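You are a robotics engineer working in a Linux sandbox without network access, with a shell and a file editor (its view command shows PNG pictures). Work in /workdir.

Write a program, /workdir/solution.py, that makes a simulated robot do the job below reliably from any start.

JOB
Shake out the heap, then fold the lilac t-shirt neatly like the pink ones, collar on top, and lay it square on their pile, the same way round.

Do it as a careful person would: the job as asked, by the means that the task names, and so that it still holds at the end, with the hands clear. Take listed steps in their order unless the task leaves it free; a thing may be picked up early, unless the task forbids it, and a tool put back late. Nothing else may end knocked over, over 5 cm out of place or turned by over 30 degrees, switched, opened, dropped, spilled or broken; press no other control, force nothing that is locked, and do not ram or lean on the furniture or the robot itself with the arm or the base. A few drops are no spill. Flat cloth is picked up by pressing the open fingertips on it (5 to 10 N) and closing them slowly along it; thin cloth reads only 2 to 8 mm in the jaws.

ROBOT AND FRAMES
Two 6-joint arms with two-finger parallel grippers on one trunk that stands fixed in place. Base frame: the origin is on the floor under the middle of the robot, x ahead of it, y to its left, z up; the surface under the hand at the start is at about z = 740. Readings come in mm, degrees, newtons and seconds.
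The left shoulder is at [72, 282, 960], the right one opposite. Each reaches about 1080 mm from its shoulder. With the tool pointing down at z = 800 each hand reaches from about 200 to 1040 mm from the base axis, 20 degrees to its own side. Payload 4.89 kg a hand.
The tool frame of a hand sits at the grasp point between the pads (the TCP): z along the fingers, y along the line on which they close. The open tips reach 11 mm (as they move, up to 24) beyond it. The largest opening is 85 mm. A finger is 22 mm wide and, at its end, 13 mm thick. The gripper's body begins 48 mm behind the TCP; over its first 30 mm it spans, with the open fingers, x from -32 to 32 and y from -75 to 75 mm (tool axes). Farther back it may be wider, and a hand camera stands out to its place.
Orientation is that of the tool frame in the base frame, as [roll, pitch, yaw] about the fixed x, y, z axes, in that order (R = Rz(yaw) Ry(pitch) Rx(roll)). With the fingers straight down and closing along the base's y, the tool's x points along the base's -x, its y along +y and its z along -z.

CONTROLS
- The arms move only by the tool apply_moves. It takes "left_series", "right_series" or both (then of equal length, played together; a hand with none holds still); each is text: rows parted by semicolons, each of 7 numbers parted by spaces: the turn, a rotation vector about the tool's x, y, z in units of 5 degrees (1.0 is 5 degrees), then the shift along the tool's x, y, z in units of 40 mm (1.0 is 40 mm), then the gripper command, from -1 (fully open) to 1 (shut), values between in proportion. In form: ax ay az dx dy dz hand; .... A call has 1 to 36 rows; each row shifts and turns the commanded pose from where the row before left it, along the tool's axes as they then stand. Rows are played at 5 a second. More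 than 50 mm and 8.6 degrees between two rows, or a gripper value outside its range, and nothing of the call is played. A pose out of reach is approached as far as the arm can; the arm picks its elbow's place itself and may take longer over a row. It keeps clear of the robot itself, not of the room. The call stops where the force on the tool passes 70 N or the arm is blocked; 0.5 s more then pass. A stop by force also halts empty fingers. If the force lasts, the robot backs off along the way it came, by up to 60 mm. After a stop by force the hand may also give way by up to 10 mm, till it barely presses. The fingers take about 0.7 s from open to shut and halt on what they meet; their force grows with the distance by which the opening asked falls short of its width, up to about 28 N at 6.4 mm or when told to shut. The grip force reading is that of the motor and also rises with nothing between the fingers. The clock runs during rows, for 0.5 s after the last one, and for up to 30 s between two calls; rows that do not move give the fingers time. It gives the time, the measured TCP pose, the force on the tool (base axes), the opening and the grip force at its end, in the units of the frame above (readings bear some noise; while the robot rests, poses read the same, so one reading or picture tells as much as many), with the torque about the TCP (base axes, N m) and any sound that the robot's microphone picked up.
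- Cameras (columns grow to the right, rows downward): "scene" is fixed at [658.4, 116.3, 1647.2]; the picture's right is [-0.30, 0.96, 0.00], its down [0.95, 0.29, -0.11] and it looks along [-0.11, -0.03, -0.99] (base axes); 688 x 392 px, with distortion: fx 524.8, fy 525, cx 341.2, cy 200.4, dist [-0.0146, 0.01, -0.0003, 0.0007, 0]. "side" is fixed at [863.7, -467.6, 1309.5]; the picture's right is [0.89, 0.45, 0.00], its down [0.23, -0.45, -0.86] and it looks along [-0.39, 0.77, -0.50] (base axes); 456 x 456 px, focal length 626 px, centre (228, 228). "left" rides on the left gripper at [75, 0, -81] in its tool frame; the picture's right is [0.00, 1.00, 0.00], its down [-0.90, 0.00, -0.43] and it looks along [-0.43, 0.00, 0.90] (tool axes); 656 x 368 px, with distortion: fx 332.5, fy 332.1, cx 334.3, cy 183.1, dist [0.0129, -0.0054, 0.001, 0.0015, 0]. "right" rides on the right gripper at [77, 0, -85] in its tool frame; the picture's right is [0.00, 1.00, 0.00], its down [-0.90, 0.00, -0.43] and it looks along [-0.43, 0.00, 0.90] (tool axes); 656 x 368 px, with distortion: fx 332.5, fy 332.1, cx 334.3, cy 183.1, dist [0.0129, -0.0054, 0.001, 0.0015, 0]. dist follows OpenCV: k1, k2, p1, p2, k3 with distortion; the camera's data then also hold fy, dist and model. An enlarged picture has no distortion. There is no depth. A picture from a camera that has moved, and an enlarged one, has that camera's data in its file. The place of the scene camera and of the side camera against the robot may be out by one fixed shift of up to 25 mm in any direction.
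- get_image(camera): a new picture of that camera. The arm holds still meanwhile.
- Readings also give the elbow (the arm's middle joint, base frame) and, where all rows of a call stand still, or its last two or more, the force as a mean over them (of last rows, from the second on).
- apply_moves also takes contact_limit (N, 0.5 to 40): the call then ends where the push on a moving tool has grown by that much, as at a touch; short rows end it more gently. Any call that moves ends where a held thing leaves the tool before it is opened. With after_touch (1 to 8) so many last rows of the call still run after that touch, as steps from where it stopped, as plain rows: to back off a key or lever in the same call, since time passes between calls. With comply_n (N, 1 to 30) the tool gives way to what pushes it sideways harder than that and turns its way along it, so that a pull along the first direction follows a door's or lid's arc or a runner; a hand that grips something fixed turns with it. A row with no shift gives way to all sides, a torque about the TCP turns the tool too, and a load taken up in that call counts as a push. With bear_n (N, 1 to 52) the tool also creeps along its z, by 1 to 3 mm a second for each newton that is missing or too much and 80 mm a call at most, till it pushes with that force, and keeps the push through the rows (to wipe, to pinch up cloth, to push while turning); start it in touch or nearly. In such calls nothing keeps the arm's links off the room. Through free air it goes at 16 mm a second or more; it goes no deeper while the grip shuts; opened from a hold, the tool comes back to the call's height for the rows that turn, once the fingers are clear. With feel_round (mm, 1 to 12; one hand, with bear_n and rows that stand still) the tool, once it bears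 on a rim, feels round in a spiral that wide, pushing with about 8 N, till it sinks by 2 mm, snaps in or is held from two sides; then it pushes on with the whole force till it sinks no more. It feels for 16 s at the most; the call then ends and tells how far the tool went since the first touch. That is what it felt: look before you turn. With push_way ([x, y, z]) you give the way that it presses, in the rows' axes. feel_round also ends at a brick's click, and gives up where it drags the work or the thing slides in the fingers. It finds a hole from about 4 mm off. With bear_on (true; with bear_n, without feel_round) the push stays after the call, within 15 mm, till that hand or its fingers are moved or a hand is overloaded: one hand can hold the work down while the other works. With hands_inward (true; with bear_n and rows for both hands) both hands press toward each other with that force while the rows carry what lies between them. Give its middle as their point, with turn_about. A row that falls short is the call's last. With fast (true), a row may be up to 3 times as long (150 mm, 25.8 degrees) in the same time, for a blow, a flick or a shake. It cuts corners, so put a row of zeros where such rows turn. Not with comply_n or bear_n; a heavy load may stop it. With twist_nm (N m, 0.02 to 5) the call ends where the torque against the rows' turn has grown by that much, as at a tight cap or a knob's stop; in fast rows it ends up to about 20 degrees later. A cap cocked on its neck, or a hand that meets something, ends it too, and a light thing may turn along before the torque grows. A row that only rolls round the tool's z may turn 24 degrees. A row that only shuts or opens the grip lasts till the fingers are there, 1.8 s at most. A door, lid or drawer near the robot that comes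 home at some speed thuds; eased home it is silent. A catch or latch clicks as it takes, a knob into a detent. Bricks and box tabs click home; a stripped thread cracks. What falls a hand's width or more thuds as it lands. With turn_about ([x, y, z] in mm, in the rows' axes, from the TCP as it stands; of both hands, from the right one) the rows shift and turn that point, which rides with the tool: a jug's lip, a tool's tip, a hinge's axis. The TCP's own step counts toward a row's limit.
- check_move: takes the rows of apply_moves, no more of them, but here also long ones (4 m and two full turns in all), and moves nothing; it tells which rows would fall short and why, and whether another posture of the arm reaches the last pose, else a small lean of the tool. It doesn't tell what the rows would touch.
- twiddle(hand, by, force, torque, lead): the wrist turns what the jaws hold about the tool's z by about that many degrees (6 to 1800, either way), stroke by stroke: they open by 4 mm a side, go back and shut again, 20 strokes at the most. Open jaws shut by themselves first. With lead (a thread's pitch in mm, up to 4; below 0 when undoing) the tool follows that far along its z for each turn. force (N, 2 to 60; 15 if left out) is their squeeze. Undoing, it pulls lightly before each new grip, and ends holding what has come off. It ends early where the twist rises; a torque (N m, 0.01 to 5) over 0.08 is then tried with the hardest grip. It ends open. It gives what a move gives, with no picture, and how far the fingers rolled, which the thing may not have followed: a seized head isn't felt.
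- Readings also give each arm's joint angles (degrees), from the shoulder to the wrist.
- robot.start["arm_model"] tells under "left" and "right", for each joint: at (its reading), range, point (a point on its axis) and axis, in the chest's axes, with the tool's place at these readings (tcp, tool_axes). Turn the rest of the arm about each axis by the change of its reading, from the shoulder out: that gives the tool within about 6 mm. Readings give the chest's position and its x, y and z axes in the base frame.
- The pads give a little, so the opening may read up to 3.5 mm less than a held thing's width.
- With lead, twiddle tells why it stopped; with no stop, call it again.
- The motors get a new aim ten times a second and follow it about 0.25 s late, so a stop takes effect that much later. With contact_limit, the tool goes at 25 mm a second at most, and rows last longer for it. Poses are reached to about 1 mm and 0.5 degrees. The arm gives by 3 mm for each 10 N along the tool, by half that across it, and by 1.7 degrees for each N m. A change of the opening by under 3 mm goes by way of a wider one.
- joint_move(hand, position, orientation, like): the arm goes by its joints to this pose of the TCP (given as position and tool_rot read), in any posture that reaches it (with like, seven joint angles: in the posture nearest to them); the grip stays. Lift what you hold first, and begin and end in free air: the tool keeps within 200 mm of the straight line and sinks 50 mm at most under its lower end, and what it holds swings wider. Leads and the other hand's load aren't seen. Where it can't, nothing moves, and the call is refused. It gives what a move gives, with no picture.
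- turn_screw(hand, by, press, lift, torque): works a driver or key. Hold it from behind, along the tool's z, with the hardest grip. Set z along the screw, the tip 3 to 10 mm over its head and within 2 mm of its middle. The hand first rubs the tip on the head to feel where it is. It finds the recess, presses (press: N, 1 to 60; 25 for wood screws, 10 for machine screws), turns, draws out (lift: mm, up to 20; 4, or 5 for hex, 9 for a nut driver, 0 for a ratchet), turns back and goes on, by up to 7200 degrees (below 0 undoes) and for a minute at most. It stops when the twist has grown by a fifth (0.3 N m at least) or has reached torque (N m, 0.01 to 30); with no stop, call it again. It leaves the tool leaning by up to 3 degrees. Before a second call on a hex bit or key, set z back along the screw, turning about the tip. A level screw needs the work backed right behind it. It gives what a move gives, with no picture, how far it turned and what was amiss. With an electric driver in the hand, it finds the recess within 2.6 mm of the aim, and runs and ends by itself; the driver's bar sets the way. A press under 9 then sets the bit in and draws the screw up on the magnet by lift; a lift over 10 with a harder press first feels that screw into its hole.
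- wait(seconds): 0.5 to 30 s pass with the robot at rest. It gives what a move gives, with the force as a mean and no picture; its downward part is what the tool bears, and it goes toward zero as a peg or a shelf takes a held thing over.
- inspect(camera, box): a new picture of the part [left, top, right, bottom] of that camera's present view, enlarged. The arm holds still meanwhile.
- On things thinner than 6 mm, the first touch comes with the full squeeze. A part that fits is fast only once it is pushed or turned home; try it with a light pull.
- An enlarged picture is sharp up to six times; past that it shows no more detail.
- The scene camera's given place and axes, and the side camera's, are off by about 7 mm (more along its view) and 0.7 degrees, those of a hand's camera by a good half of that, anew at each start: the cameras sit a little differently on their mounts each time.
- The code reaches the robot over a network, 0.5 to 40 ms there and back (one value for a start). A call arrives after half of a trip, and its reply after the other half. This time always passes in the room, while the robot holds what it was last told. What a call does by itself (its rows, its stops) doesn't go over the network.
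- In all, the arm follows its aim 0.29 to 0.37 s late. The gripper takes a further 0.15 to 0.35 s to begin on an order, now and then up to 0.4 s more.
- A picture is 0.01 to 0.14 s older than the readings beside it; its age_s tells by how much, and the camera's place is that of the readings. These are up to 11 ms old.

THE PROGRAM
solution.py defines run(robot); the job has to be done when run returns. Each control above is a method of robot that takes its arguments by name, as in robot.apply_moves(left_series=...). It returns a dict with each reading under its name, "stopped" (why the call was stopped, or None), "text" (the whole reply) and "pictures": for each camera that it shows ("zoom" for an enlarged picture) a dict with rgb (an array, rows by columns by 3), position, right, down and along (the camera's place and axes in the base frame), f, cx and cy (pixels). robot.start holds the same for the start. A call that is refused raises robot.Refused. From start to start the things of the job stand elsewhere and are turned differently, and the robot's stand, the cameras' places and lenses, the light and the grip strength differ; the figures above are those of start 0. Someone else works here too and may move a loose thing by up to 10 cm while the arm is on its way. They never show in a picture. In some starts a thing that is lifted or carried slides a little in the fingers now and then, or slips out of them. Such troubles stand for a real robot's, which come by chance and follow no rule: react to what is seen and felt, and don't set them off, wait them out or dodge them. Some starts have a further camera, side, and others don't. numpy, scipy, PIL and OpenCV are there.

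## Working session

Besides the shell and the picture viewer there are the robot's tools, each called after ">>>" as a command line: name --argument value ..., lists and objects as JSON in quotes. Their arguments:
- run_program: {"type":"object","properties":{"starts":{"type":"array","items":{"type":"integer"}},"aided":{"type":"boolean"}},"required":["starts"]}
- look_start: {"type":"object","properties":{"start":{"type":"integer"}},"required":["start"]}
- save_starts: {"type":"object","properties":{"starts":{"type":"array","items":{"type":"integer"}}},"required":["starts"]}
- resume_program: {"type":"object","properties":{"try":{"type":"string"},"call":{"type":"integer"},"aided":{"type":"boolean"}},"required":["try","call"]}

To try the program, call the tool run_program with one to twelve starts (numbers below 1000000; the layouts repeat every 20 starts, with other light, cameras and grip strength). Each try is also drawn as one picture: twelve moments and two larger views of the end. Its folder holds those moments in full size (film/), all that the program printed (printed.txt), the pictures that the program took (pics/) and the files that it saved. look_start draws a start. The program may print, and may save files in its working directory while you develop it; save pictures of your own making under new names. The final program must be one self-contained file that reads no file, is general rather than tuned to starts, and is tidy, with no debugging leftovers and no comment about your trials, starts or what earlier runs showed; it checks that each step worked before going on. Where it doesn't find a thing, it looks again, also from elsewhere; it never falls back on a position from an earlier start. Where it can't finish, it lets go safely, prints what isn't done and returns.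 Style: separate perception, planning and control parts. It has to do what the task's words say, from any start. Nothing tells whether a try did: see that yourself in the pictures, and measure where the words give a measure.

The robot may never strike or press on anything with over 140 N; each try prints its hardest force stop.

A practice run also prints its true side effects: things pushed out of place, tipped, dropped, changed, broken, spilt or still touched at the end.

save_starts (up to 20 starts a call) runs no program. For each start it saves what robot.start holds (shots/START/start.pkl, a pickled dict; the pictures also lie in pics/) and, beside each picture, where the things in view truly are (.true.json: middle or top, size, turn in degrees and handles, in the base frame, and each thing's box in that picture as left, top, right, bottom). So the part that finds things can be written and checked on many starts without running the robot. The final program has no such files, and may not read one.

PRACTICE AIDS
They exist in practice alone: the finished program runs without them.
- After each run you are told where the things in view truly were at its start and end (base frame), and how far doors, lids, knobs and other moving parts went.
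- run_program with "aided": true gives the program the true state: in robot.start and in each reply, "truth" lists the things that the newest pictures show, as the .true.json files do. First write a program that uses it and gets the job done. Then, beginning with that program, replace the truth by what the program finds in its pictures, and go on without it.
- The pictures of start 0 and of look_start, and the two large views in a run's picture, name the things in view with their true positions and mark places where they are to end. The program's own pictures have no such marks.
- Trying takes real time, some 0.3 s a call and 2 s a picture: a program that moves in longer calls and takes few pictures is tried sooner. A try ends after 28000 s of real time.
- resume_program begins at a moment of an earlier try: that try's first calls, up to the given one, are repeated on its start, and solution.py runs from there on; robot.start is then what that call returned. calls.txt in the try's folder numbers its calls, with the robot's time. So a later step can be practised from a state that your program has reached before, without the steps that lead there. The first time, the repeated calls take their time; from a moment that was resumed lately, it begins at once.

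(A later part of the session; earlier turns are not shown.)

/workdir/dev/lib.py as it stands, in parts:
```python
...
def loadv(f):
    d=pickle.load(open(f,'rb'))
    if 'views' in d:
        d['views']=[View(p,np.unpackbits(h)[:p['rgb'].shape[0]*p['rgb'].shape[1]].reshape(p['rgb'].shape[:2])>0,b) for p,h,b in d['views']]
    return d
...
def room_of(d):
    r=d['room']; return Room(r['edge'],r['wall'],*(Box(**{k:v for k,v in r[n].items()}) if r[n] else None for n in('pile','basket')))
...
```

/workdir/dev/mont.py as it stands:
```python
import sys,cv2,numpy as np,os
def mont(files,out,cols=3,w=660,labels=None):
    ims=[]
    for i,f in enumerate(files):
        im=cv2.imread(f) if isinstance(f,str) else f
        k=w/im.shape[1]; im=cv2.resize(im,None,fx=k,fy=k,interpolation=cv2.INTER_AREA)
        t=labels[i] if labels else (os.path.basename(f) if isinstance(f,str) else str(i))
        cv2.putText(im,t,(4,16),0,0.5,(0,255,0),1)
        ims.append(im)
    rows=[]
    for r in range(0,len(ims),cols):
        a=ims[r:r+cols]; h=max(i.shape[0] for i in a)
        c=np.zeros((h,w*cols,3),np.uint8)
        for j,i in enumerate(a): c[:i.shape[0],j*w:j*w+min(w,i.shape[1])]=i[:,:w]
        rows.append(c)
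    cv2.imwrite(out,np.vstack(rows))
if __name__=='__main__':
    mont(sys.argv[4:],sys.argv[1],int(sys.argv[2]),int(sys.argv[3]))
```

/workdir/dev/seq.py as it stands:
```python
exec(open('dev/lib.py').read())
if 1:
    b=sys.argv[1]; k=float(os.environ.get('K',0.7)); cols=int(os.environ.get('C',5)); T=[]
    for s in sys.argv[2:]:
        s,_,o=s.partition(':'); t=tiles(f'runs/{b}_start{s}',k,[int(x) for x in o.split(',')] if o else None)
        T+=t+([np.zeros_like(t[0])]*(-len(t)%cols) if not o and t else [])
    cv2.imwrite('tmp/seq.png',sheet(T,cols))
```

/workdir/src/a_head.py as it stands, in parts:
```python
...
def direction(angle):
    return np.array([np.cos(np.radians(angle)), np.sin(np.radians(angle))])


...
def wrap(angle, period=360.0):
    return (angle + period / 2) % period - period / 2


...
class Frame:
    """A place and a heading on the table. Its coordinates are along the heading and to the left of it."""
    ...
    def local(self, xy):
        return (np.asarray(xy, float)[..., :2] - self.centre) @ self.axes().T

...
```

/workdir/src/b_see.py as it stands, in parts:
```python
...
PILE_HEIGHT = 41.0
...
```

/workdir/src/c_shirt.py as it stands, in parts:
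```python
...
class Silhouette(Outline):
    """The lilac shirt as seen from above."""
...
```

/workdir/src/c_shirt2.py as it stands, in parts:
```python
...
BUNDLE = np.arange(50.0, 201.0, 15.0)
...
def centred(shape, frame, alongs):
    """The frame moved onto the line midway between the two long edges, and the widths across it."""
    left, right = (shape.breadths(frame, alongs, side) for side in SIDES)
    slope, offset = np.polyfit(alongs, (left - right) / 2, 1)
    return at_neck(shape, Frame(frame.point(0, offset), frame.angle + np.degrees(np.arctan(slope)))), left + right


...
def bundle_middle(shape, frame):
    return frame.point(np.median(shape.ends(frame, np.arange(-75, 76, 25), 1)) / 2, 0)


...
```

```bash
cd /workdir && cp -r src tmp/src_015 && cat dev/ends.py && python3 dev/ends.py 015; for d in runs/015_*; do echo $d $(grep -c '>> hang' $d/log.txt) lifts, $(tail -1 $d/log.txt); grep -h 'CHECK check_bundle\|SETTLE\|!!\|STOP' $d/log.txt | cut -c1-200; done
```

```text
# python3 dev/ends.py 012 -> end views on the pile
exec(open('dev/lib.py').read())
T=[]
for run in sorted(glob.glob(f'runs/{sys.argv[1]}_start*')):
    fs=sorted(glob.glob(run+'/*.pkl'))
    idx=[int(os.path.basename(f)[:2]) for f in fs if loadv(f)['stage']==4]
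    for i in idx:
        t=zoom(run,i,1.2,55,'pile'); d=loadv(glob.glob(f'{run}/{i:02d}_*.pkl')[0]); r=room_of(d); c=r.pile.centre
        P=np.array([r.pile.point(a*r.pile.length/2,b*r.pile.width/2) for a,b in((1,1),(1,-1),(-1,-1),(-1,1))])
        Q=np.c_[(c[1]+190-P[:,1])/1.2,(c[0]+190-P[:,0])/1.2].astype(int); cv2.polylines(t,[Q],True,(0,255,0),1)
        T.append(t)
cv2.imwrite('tmp/zoom.png',sheet(T,4 if len(T)<13 else 5))
runs/015_start40 6 lifts, [3818] DONE
[3438] CHECK check_bundle True L [106, 103, 103, 102, 98, 95] R [111, 103, 95, 97, 101, 102] ends [220, 219, 220, 221, 221, 221, 220] area 42176
[3818] CHECK check_bundle True L [95, 92, 91, 92, 92, 94] R [92, 93, 94, 93, 92, 89] ends [214, 218, 221, 223, 226, 229, 227] area 39956
[3818] SETTLE True aim [0, 0]
runs/015_start41 9 lifts, [4140] DONE
[2317] !! hang_by_hem Unreachable the arms cannot get at the cloth there
[3834] CHECK check_bundle True L [103, 103, 102, 102, 103, 104] R [101, 102, 102, 104, 103, 102] ends [227, 228, 229, 228, 227, 226, 223] area 44816
[4140] CHECK check_bundle True L [110, 107, 106, 104, 100, 98] R [110, 108, 105, 103, 100, 97] ends [227, 228, 230, 232, 232, 235, 236] area 46956
[4140] SETTLE True aim [0, 0]
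runs/015_start43 5 lifts, [3297] DONE
[2893] CHECK check_bundle True L [101, 101, 100, 100, 101, 101] R [102, 101, 100, 99, 100, 102] ends [229, 228, 225, 223, 222, 221, 220] area 43464
[3297] CHECK check_bundle True L [100, 104, 106, 100, 97, 95] R [103, 104, 101, 98, 96, 95] ends [218, 222, 223, 222, 222, 224, 229] area 42652
[3297] SETTLE True aim [0, 0]
runs/015_start45 8 lifts, [4275] DONE
[3977] CHECK check_bundle True L [104, 105, 104, 103, 103, 100] R [105, 104, 104, 103, 102, 102] ends [218, 220, 221, 222, 221, 219, 217] area 44072
[4275] CHECK check_bundle True L [110, 107, 105, 100, 96, 99] R [108, 108, 105, 102, 97, 95] ends [225, 227, 229, 231, 231, 235, 232] area 46460
[4275] SETTLE True aim [0, 0]
runs/015_start46 6 lifts, [3639] DONE
[3282] CHECK check_bundle True L [101, 101, 101, 103, 102, 101] R [100, 103, 101, 101, 101, 102] ends [224, 225, 227, 227, 227, 225, 224] area 43460
[3639] CHECK check_bundle True L [109, 106, 104, 101, 97, 95] R [109, 107, 104, 100, 98, 95] ends [220, 224, 224, 223, 221, 222, 220] area 43308
[3639] SETTLE True aim [0, 0]
runs/015_start47 14 lifts, [4739] DONE
[2857] !! hang_by_hem Trouble the right hand has no hold of the shirt
[2998] !! hang_by_hem Trouble the right hand has no hold of the shirt
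[3048] !! hang_by_hem Unreachable the arms cannot get at the cloth there
[3138] !! hang_by_hem Trouble the right hand has no hold of the shirt
[4510] CHECK check_bundle True L [94, 95, 98, 99, 97, 97] R [95, 96, 97, 97, 98, 98] ends [238, 238, 239, 239, 239, 239, 239] area 44768
[4739] CHECK check_bundle True L [98, 97, 94, 91, 88, 95] R [98, 96, 93, 92, 91, 88] ends [223, 223, 225, 228, 228, 228, 227] area 40716
[4739] SETTLE True aim [0, 0]
runs/015_start48 9 lifts, [4340] DONE
[4100] CHECK check_bundle True L [103, 100, 103, 103, 101, 101] R [100, 102, 103, 103, 101, 100] ends [232, 233, 232, 231, 231, 230, 229] area 45812
[4340] CHECK check_bundle True L [100, 100, 98, 98, 98, 94] R [98, 100, 100, 98, 96, 93] ends [221, 225, 227, 228, 226, 226, 223] area 43296
[4340] SETTLE True aim [0, 0]
runs/015_start49 4 lifts, [3022] DONE
[2568] CHECK check_bundle True L [109, 107, 107, 106, 107, 107] R [107, 107, 107, 107, 107, 107] ends [224, 223, 225, 226, 226, 226, 224] area 46716
[3022] CHECK check_bundle True L [112, 113, 109, 102, 99, 105] R [112, 112, 107, 105, 102, 97] ends [225, 227, 225, 230, 234, 235, 232] area 46028
[3022] SETTLE True aim [0, 0]
runs/015_start52 19 lifts, [6032] DONE
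[ 181] !! hang_by_one Trouble the left hand has no hold of the shirt
[5724] CHECK check_bundle True L [105, 106, 107, 106, 106, 106] R [106, 105, 106, 107, 106, 107] ends [235, 234, 235, 236, 235, 235, 234] area 47748
[6032] CHECK check_bundle True L [107, 106, 103, 102, 102, 101] R [105, 106, 105, 104, 101, 99] ends [235, 237, 238, 237, 239, 238, 235] area 47196
[6032] SETTLE True aim [0, 0]
runs/015_start54 7 lifts, [4111] DONE
[3502] CHECK check_bundle True L [98, 99, 99, 100, 100, 98] R [99, 99, 100, 99, 100, 99] ends [233, 232, 232, 234, 234, 232, 230] area 43132
[3854] CHECK check_bundle True L [104, 106, 103, 99, 95, 92] R [105, 103, 100, 97, 93, 87] ends [214, 216, 221, 228, 231, 230, 228] area 42372
[4101] SETTLE False aim [13, -4]
[4111] CHECK check_bundle True L [104, 105, 101, 99, 95, 92] R [105, 103, 99, 98, 95, 90] ends [223, 225, 227, 230, 227, 227, 223] area 43448
[4111] SETTLE True aim [13, -4]
runs/015_start56 5 lifts, [3188] DONE
[1655] !! hang_by_hem Unreachable the arms cannot get at the cloth there
[2729] CHECK check_bundle True L [97, 97, 98, 99, 99, 98] R [97, 99, 98, 98, 98, 99] ends [238, 239, 239, 238, 238, 235, 234] area 44872
[3188] CHECK check_bundle True L [100, 98, 94, 94, 93, 94] R [97, 98, 96, 94, 93, 91] ends [223, 223, 224, 227, 230, 231, 226] area 41472
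[3188] SETTLE True aim [0, 0]
runs/015_start58 6 lifts, [3622] DONE
[3281] CHECK check_bundle True L [105, 106, 105, 105, 104, 101] R [106, 104, 104, 105, 104, 104] ends [243, 244, 245, 244, 243, 241, 240] area 48460
[3622] CHECK check_bundle True L [103, 103, 103, 99, 99, 98] R [102, 104, 102, 100, 99, 96] ends [237, 235, 234, 234, 238, 240, 239] area 45784
[3622] SETTLE True aim [0, 0]
```

View /workdir/tmp/zoom.png

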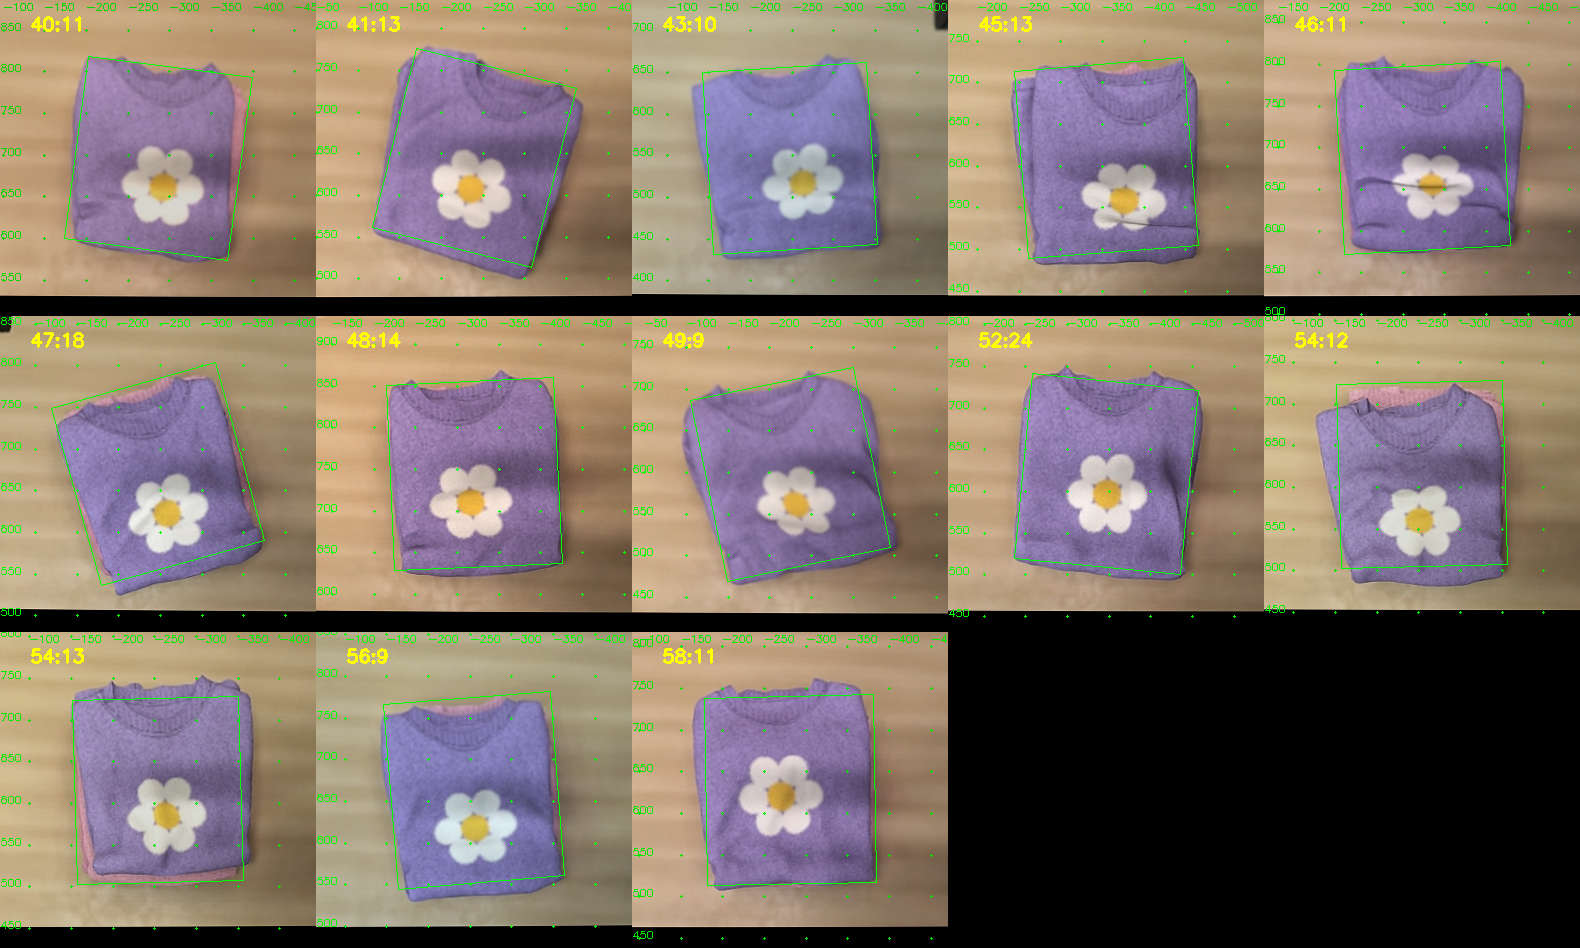

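```bash
cd /workdir && ls runs/015_start41 | head -30; cat > dev/offs.py <<'E'
exec(open('dev/lib.py').read())
TRUE={41:((634,-236),(653,-238),-102),43:((540,-250),(557,-250),-84),45:((600,-357),(623,-353),-84),46:((679,-331),(688,-320),-85),47:((654,-244),(679,-241),-72),49:((587,-226),(605,-225),-77),54:((634,-265),(628,-253),-88),58:((625,-270),(632,-275),-87),48:((734,-312),(750,-311),-85),40:((691,-282),(703,-290),-96),52:((613,-351),(626,-347),-95),56:((652,-248),(675,-252),-83)}
R=[]
for b in sys.argv[1:]:
  for run in sorted(glob.glob(f'runs/{b}_start*')):
    n=int(run.split('start')[1])
    for f in sorted(glob.glob(run+'/*.pkl')):
        d=loadv(f)
        if d['stage']!=4: continue
        r=room_of(d); sh=Silhouette(d['views'],PILE_HEIGHT+16)
        F=centred(sh,Frame(sh.middle+120*direction(r.pile.angle),r.pile.angle+180),BUNDLE)[0]
        off=r.pile.local(bundle_middle(sh,F)); line='%s %s off %5.1f %5.1f skew %5.1f'%(run[5:],f[-9:-7],*off,wrap(F.angle+180-r.pile.angle))
        if n in TRUE and b=='015':
            l,p,a=TRUE[n]; P=Frame(np.array(p,float),a+90)
            line+=' | true lilac %5.1f %5.1f | seen pile %5.1f %5.1f %4.1f | seen lilac %5.1f %5.1f skew %4.1f'%(*P.local(l),*P.local(r.pile.centre),wrap(r.pile.angle-P.angle),*P.local(bundle_middle(sh,F)),wrap(F.angle+180-P.angle))
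        print(line); R.append([*off,wrap(F.angle+180-r.pile.angle)])
print(np.mean(R,0),np.std(R,0))
E
python3 dev/offs.py 012 015
```

```text
01_ov.pkl
02_ov.pkl
03_ov.pkl
04_ov.pkl
05_ov.pkl
06_ov.pkl
07_ov.pkl
08_ov.pkl
09_ov.pkl
10_ov.pkl
11_ov.pkl
12_ov.pkl
13_ov.pkl
calls.txt
film
film.png
log.txt
pics
printed.txt
solution.py
012_start20 13 off   0.5   5.6 skew   0.3
012_start22 11 off  -7.4   6.4 skew   3.8
012_start24 10 off  -2.6  11.1 skew   7.6
012_start28 12 off   2.9   5.0 skew   0.2
012_start30 17 off  -3.4  -7.8 skew  -2.7
012_start31 12 off   2.7  -9.7 skew   0.2
012_start32 10 off   4.6  -9.7 skew  -0.7
012_start33 09 off  11.4  10.4 skew   8.1
012_start35 14 off  -2.1   0.9 skew   0.9
012_start36 11 off   2.8   0.8 skew   1.4
012_start37 10 off  -6.5   7.9 skew   6.7
012_start39 11 off   4.5   2.4 skew   1.9
015_start40 11 off  -3.0   7.6 skew   5.6 | true lilac -12.8   6.7 | seen pile  -7.3   3.1 -1.6 | seen lilac -10.1  10.8 skew  4.1
015_start41 13 off  -6.3  -1.0 skew   0.0 | true lilac -19.0  -2.0 | seen pile  -7.8  -3.1 -2.0 | seen lilac -14.1  -3.9 skew -2.0
015_start43 10 off  -2.0   0.9 skew   4.7 | true lilac -16.9   1.8 | seen pile  -9.7   3.2 -2.6 | seen lilac -11.6   4.3 skew  2.1
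015_start45 13 off -10.0  -2.1 skew   0.3 | true lilac -23.3  -1.6 | seen pile -13.8  -0.1 -1.5 | seen lilac -23.9  -1.9 skew -1.3
015_start46 11 off   2.0 -10.8 skew  -2.0 | true lilac  -9.9 -10.2 | seen pile  -0.7  -3.0 -2.0 | seen lilac   0.9 -13.9 skew -3.9
015_start47 18 off -13.2   2.1 skew   1.9 | true lilac -24.7   4.9 | seen pile -10.7  -3.1 -2.4 | seen lilac -23.8  -0.4 skew -0.5
015_start48 14 off  -6.1  -1.6 skew   1.0 | true lilac -16.0   0.4 | seen pile  -6.8  -8.7 -2.3 | seen lilac -12.9 -10.0 skew -1.4
015_start49 09 off  -2.0   1.7 skew   3.0 | true lilac -17.8   3.1 | seen pile  -6.9   2.0 -1.3 | seen lilac  -8.9   3.8 skew  1.7
015_start52 24 off  -0.3   0.9 skew  -0.5 | true lilac -12.6  -5.1 | seen pile  -5.4  -0.3 -0.6 | seen lilac  -5.7   0.6 skew -1.1
015_start54 12 off -19.9   8.7 skew   5.4 | true lilac   5.6 -12.2 | seen pile -12.1  -0.9 -0.5 | seen lilac -31.9   8.0 skew  4.9
015_start54 13 off  14.3  -9.3 skew   2.1 | true lilac   5.6 -12.2 | seen pile -12.1  -0.9 -0.5 | seen lilac   2.1 -10.4 skew  1.6
015_start56 09 off -11.9   5.3 skew   3.2 | true lilac -22.3   6.8 | seen pile -12.0  -1.7 -2.5 | seen lilac -23.7   4.1 skew  0.7
015_start58 11 off   6.1   7.6 skew   3.0 | true lilac  -6.7   5.4 | seen pile  -4.5  -5.7 -2.0 | seen lilac   1.8   1.7 skew  1.0
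[-1.80834101  1.32515803  2.21201437] [7.44098612 6.4644151  2.82278811]
```

View /workdir/runs/015_start45/film.png

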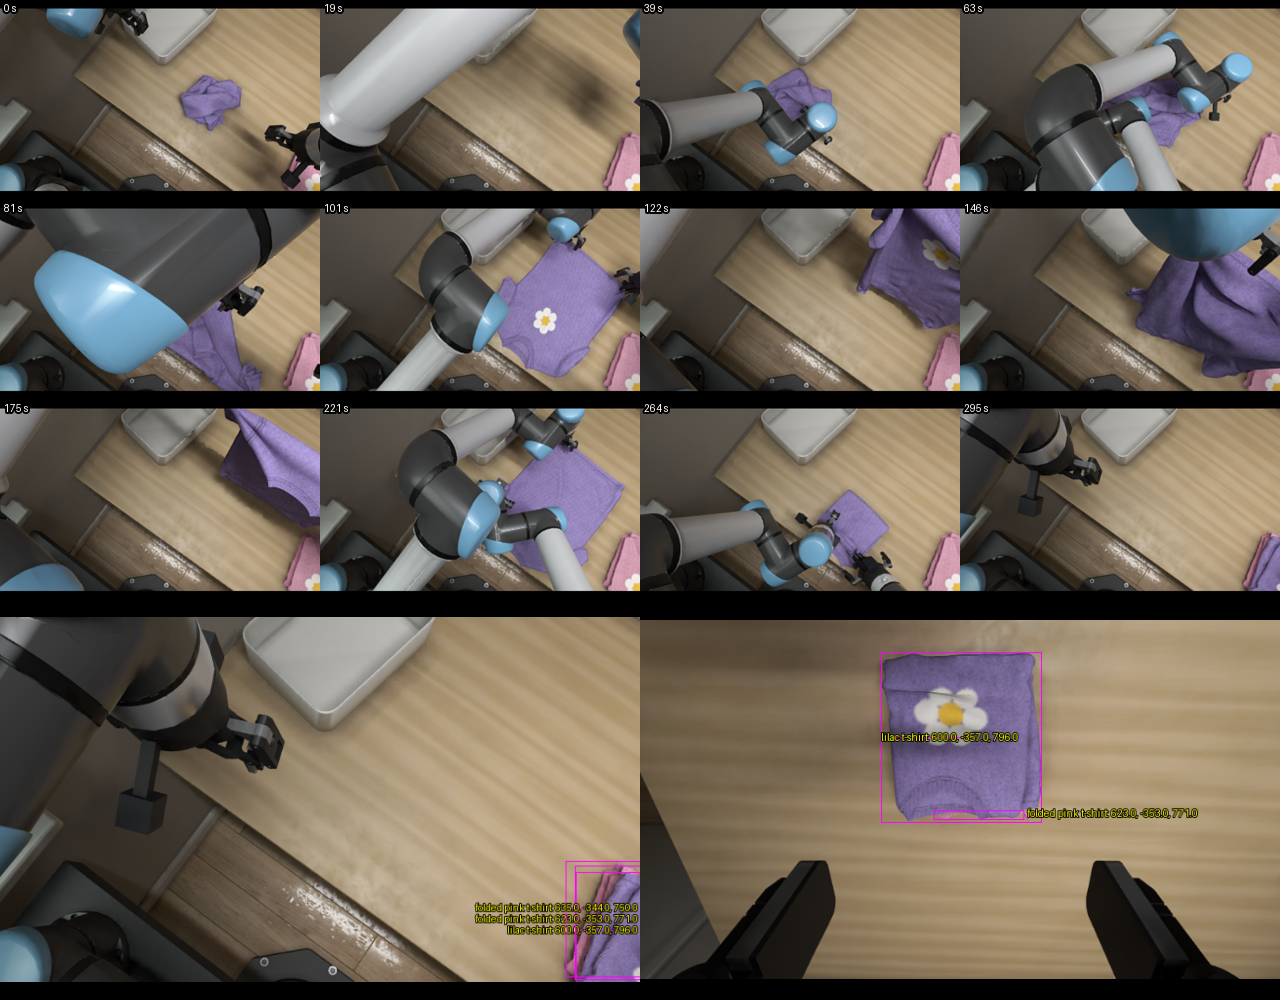

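```bash
cd /workdir && grep -h '>> hang\|!!\|dump' runs/015_start52/log.txt | cut -c8-70 | paste -s -d' ' | sed 's/ dump /\n/g' | cut -c1-150; K=0.56 C=8 python3 dev/seq.py 015 52
```

```text
dump 01_ov >> hang_by_one !! hang_by_one Trouble the left hand has no hold of the shirt
02_ov >> hang_by_one
03_ov >> hang_by_one
04_ov >> hang_by_two ('two',)
05_ov >> hang_by_two ('two', 400.0)
06_ov >> hang_by_two ('two', 400.0)
07_ov >> hang_by_hem (False, 30.0)
08_ov >> hang_by_two ('sleeves', np.float64(282.0815508289526), False
09_ov >> hang_by_hem (False, 30.0)
10_ov >> hang_by_two ('sleeves', np.float64(375.8901600052693), False
11_ov >> hang_by_hem (False, 30.0)
12_ov >> hang_by_one
13_ov >> hang_by_two ('sleeves', np.float64(370.77293733837547), Fals
14_ov >> hang_by_two ('two', 400.0)
15_ov >> hang_by_hem (True, 30.0)
16_ov >> hang_by_two ('sleeves', np.float64(332.1649456487955), False
17_ov >> hang_by_hem (False, 30.0)
18_ov >> hang_by_two ('sleeves', np.float64(383.0621925539037), False
19_ov >> hang_by_hem (False, 30.0)
20_ov
21_ov
22_ov
23_ov
24_ov
```

View /workdir/tmp/seq.png

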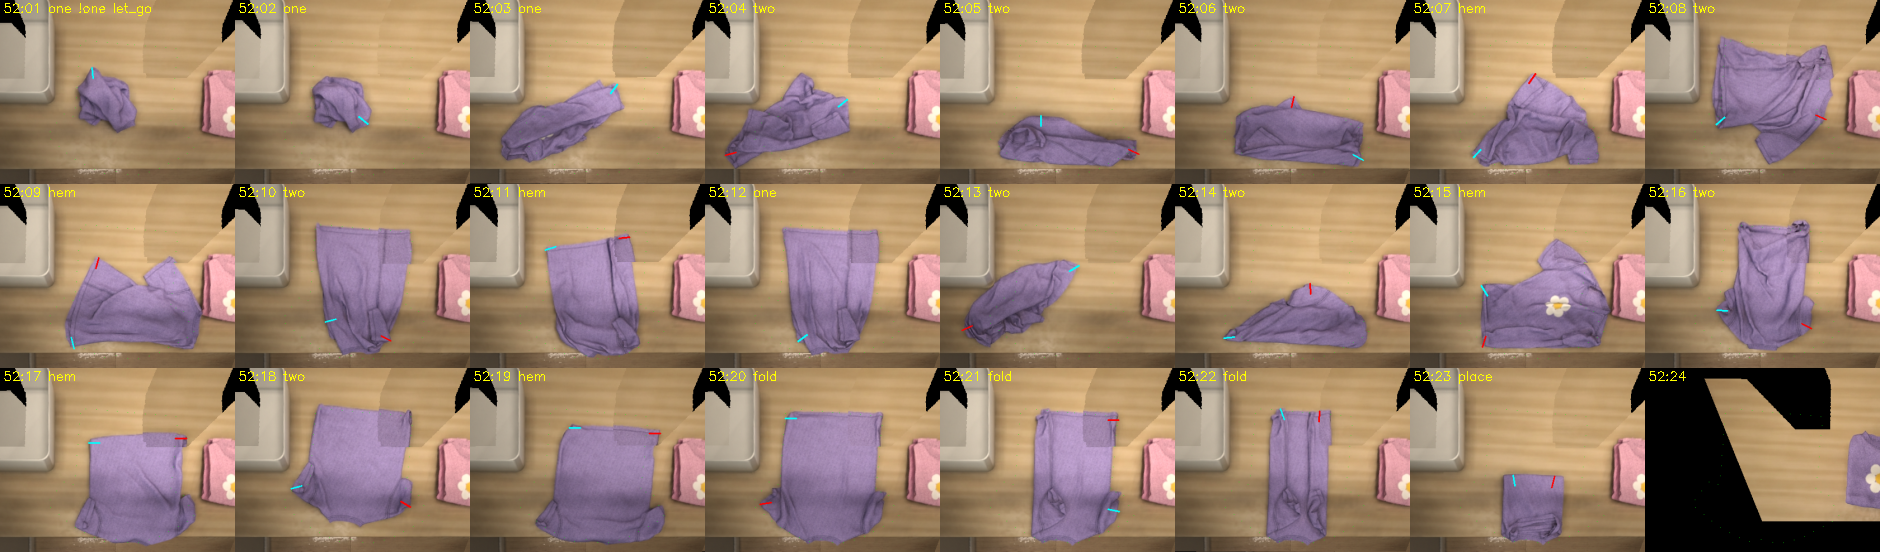

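```bash
cd /workdir && sed -n 1,32p runs/015_start52/log.txt | cut -c1-210;  K=0.56 C=8 python3 dev/seq.py 015 47 41
```

```text
[   0] >> survey
[   3] #2 t=2.1 (+2.1, 2s) 4 rows {'fast': True} | L [497, 279, 1200] f[1, 0, 0] o9.7 g0 | R [552, -23, 1153] f[1, 0, 0] o85.1 g0
[  11] #6 t=4.4 (+2.3, 2s) 5 rows {'fast': True} | L [551, 317, 1226] f[0, 0, -1] o85.1 g0 | R [531, -311, 1183] f[0, 0, 0] o85.1 g0
[  20] #10 t=6.3 (+1.9, 2s) 3 rows {'fast': True} | L [549, 316, 1224] f[0, 0, 0] o85.1 g0 | R [520, -347, 1184] f[0, 0, 0] o85.1 g0
[  27] #14 t=8.3 (+2.0, 2s) 5 rows {'fast': True} | L [481, 192, 1254] f[0, -1, 0] o85.1 g0 | R [483, -79, 1252] f[-1, 0, 0] o85.1 g0
[  32] dump 01_ov
[  33] stage 0 area 31876 flower 0 pile [621, -347] -7.7 [223, 200] lane [379, 73]
[  33] >> hang_by_one
[  44] #18 t=11.8 (+3.5, 9s) 6 rows {'fast': True} | L [745, 157, 825] f[0, 0, 0] o39.7 g0 | R [418, -420, 1201] f[1, 0, 0] o85.1 g0
[  44] PINCH {'left': ([745, 164, 741], -83, [-1, 8], 40)}
[  80] #20 t=13.0 (+1.2, 34s) 3 rows  | L [745, 161, 770] f[-1, 0, 4] o40.2 g0
[ 181] #21 t=15.6 (+2.6, 101s) 10 rows {'bear_n': 6.0} | L [730, 159, 770] f[2, 0, 8] o0.2 g24
[ 181] !! hang_by_one Trouble the left hand has no hold of the shirt
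[ 181] >> let_go
[ 251] #22 t=17.6 (+2.0, 71s) 3 rows  | L [729, 154, 809] f[1, 0, 1] o45.4 g0
[ 268] #24 t=19.7 (+2.1, 12s) 6 rows {'fast': True} | L [548, 315, 1223] f[1, 0, 0] o84.9 g0 | R [521, -346, 1184] f[0, 0, 0] o85.1 g0
[ 277] #28 t=21.9 (+2.2, 2s) 5 rows {'fast': True} | L [481, 193, 1253] f[1, 0, 0] o84.9 g0 | R [478, -80, 1255] f[-1, 0, 0] o85.1 g0
[ 284] dump 02_ov
[ 284] stage 0 area 30536 flower 0 pile [621, -346] -6.5 [223, 198] lane [379, 73]
[ 285] >> hang_by_one
[ 291] #32 t=25.9 (+4.0, 4s) 8 rows {'fast': True} | L [576, 32, 826] f[-1, -1, 0] o40.1 g0 | R [421, -418, 1203] f[0, 0, 0] o85.1 g0
[ 291] PINCH {'left': ([575, 36, 740], -40, [0, 0], 40)}
[ 319] #34 t=27.1 (+1.2, 28s) 3 rows  | L [575, 36, 770] f[0, 0, 7] o40.1 g0
[ 411] #35 t=29.8 (+2.7, 92s) 10 rows {'bear_n': 7.0} | L [585, 48, 772] f[1, -2, 7] o2.7 g8
[ 511] #37 t=32.5 (+2.7, 96s) 10 rows {'fast': True} | L [680, -89, 1366] f[0, 0, -1] o2.3 g7
[ 557] #38 t=34.7 (+2.2, 47s) 8 rows {'fast': True} | L [678, -89, 1366] f[0, 0, 0] o2.3 g7
[ 653] #40 t=38.6 (+3.9, 94s) 16 rows {'fast': True} | L [471, 359, 788] f[1, -1, 0] o2.3 g7
[ 687] #41 t=40.2 (+1.6, 34s) 3 rows  | L [474, 346, 826] f[1, 1, 0] o45.0 g0
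[ 698] #43 t=41.9 (+1.7, 8s) 5 rows {'fast': True} | L [546, 317, 1225] f[0, 0, 0] o84.6 g0 | R [521, -347, 1183] f[0, 0, 1] o85.1 g0
[ 706] #47 t=44.1 (+2.2, 2s) 5 rows {'fast': True} | L [484, 192, 1254] f[0, 0, 0] o84.6 g0 | R [479, -81, 1254] f[1, 0, 0] o85.1 g0
[ 712] dump 03_ov
[ 713] stage 0 area 65484 flower 88 pile [621, -347] -6.7 [223, 200] lane [379, 73]
```

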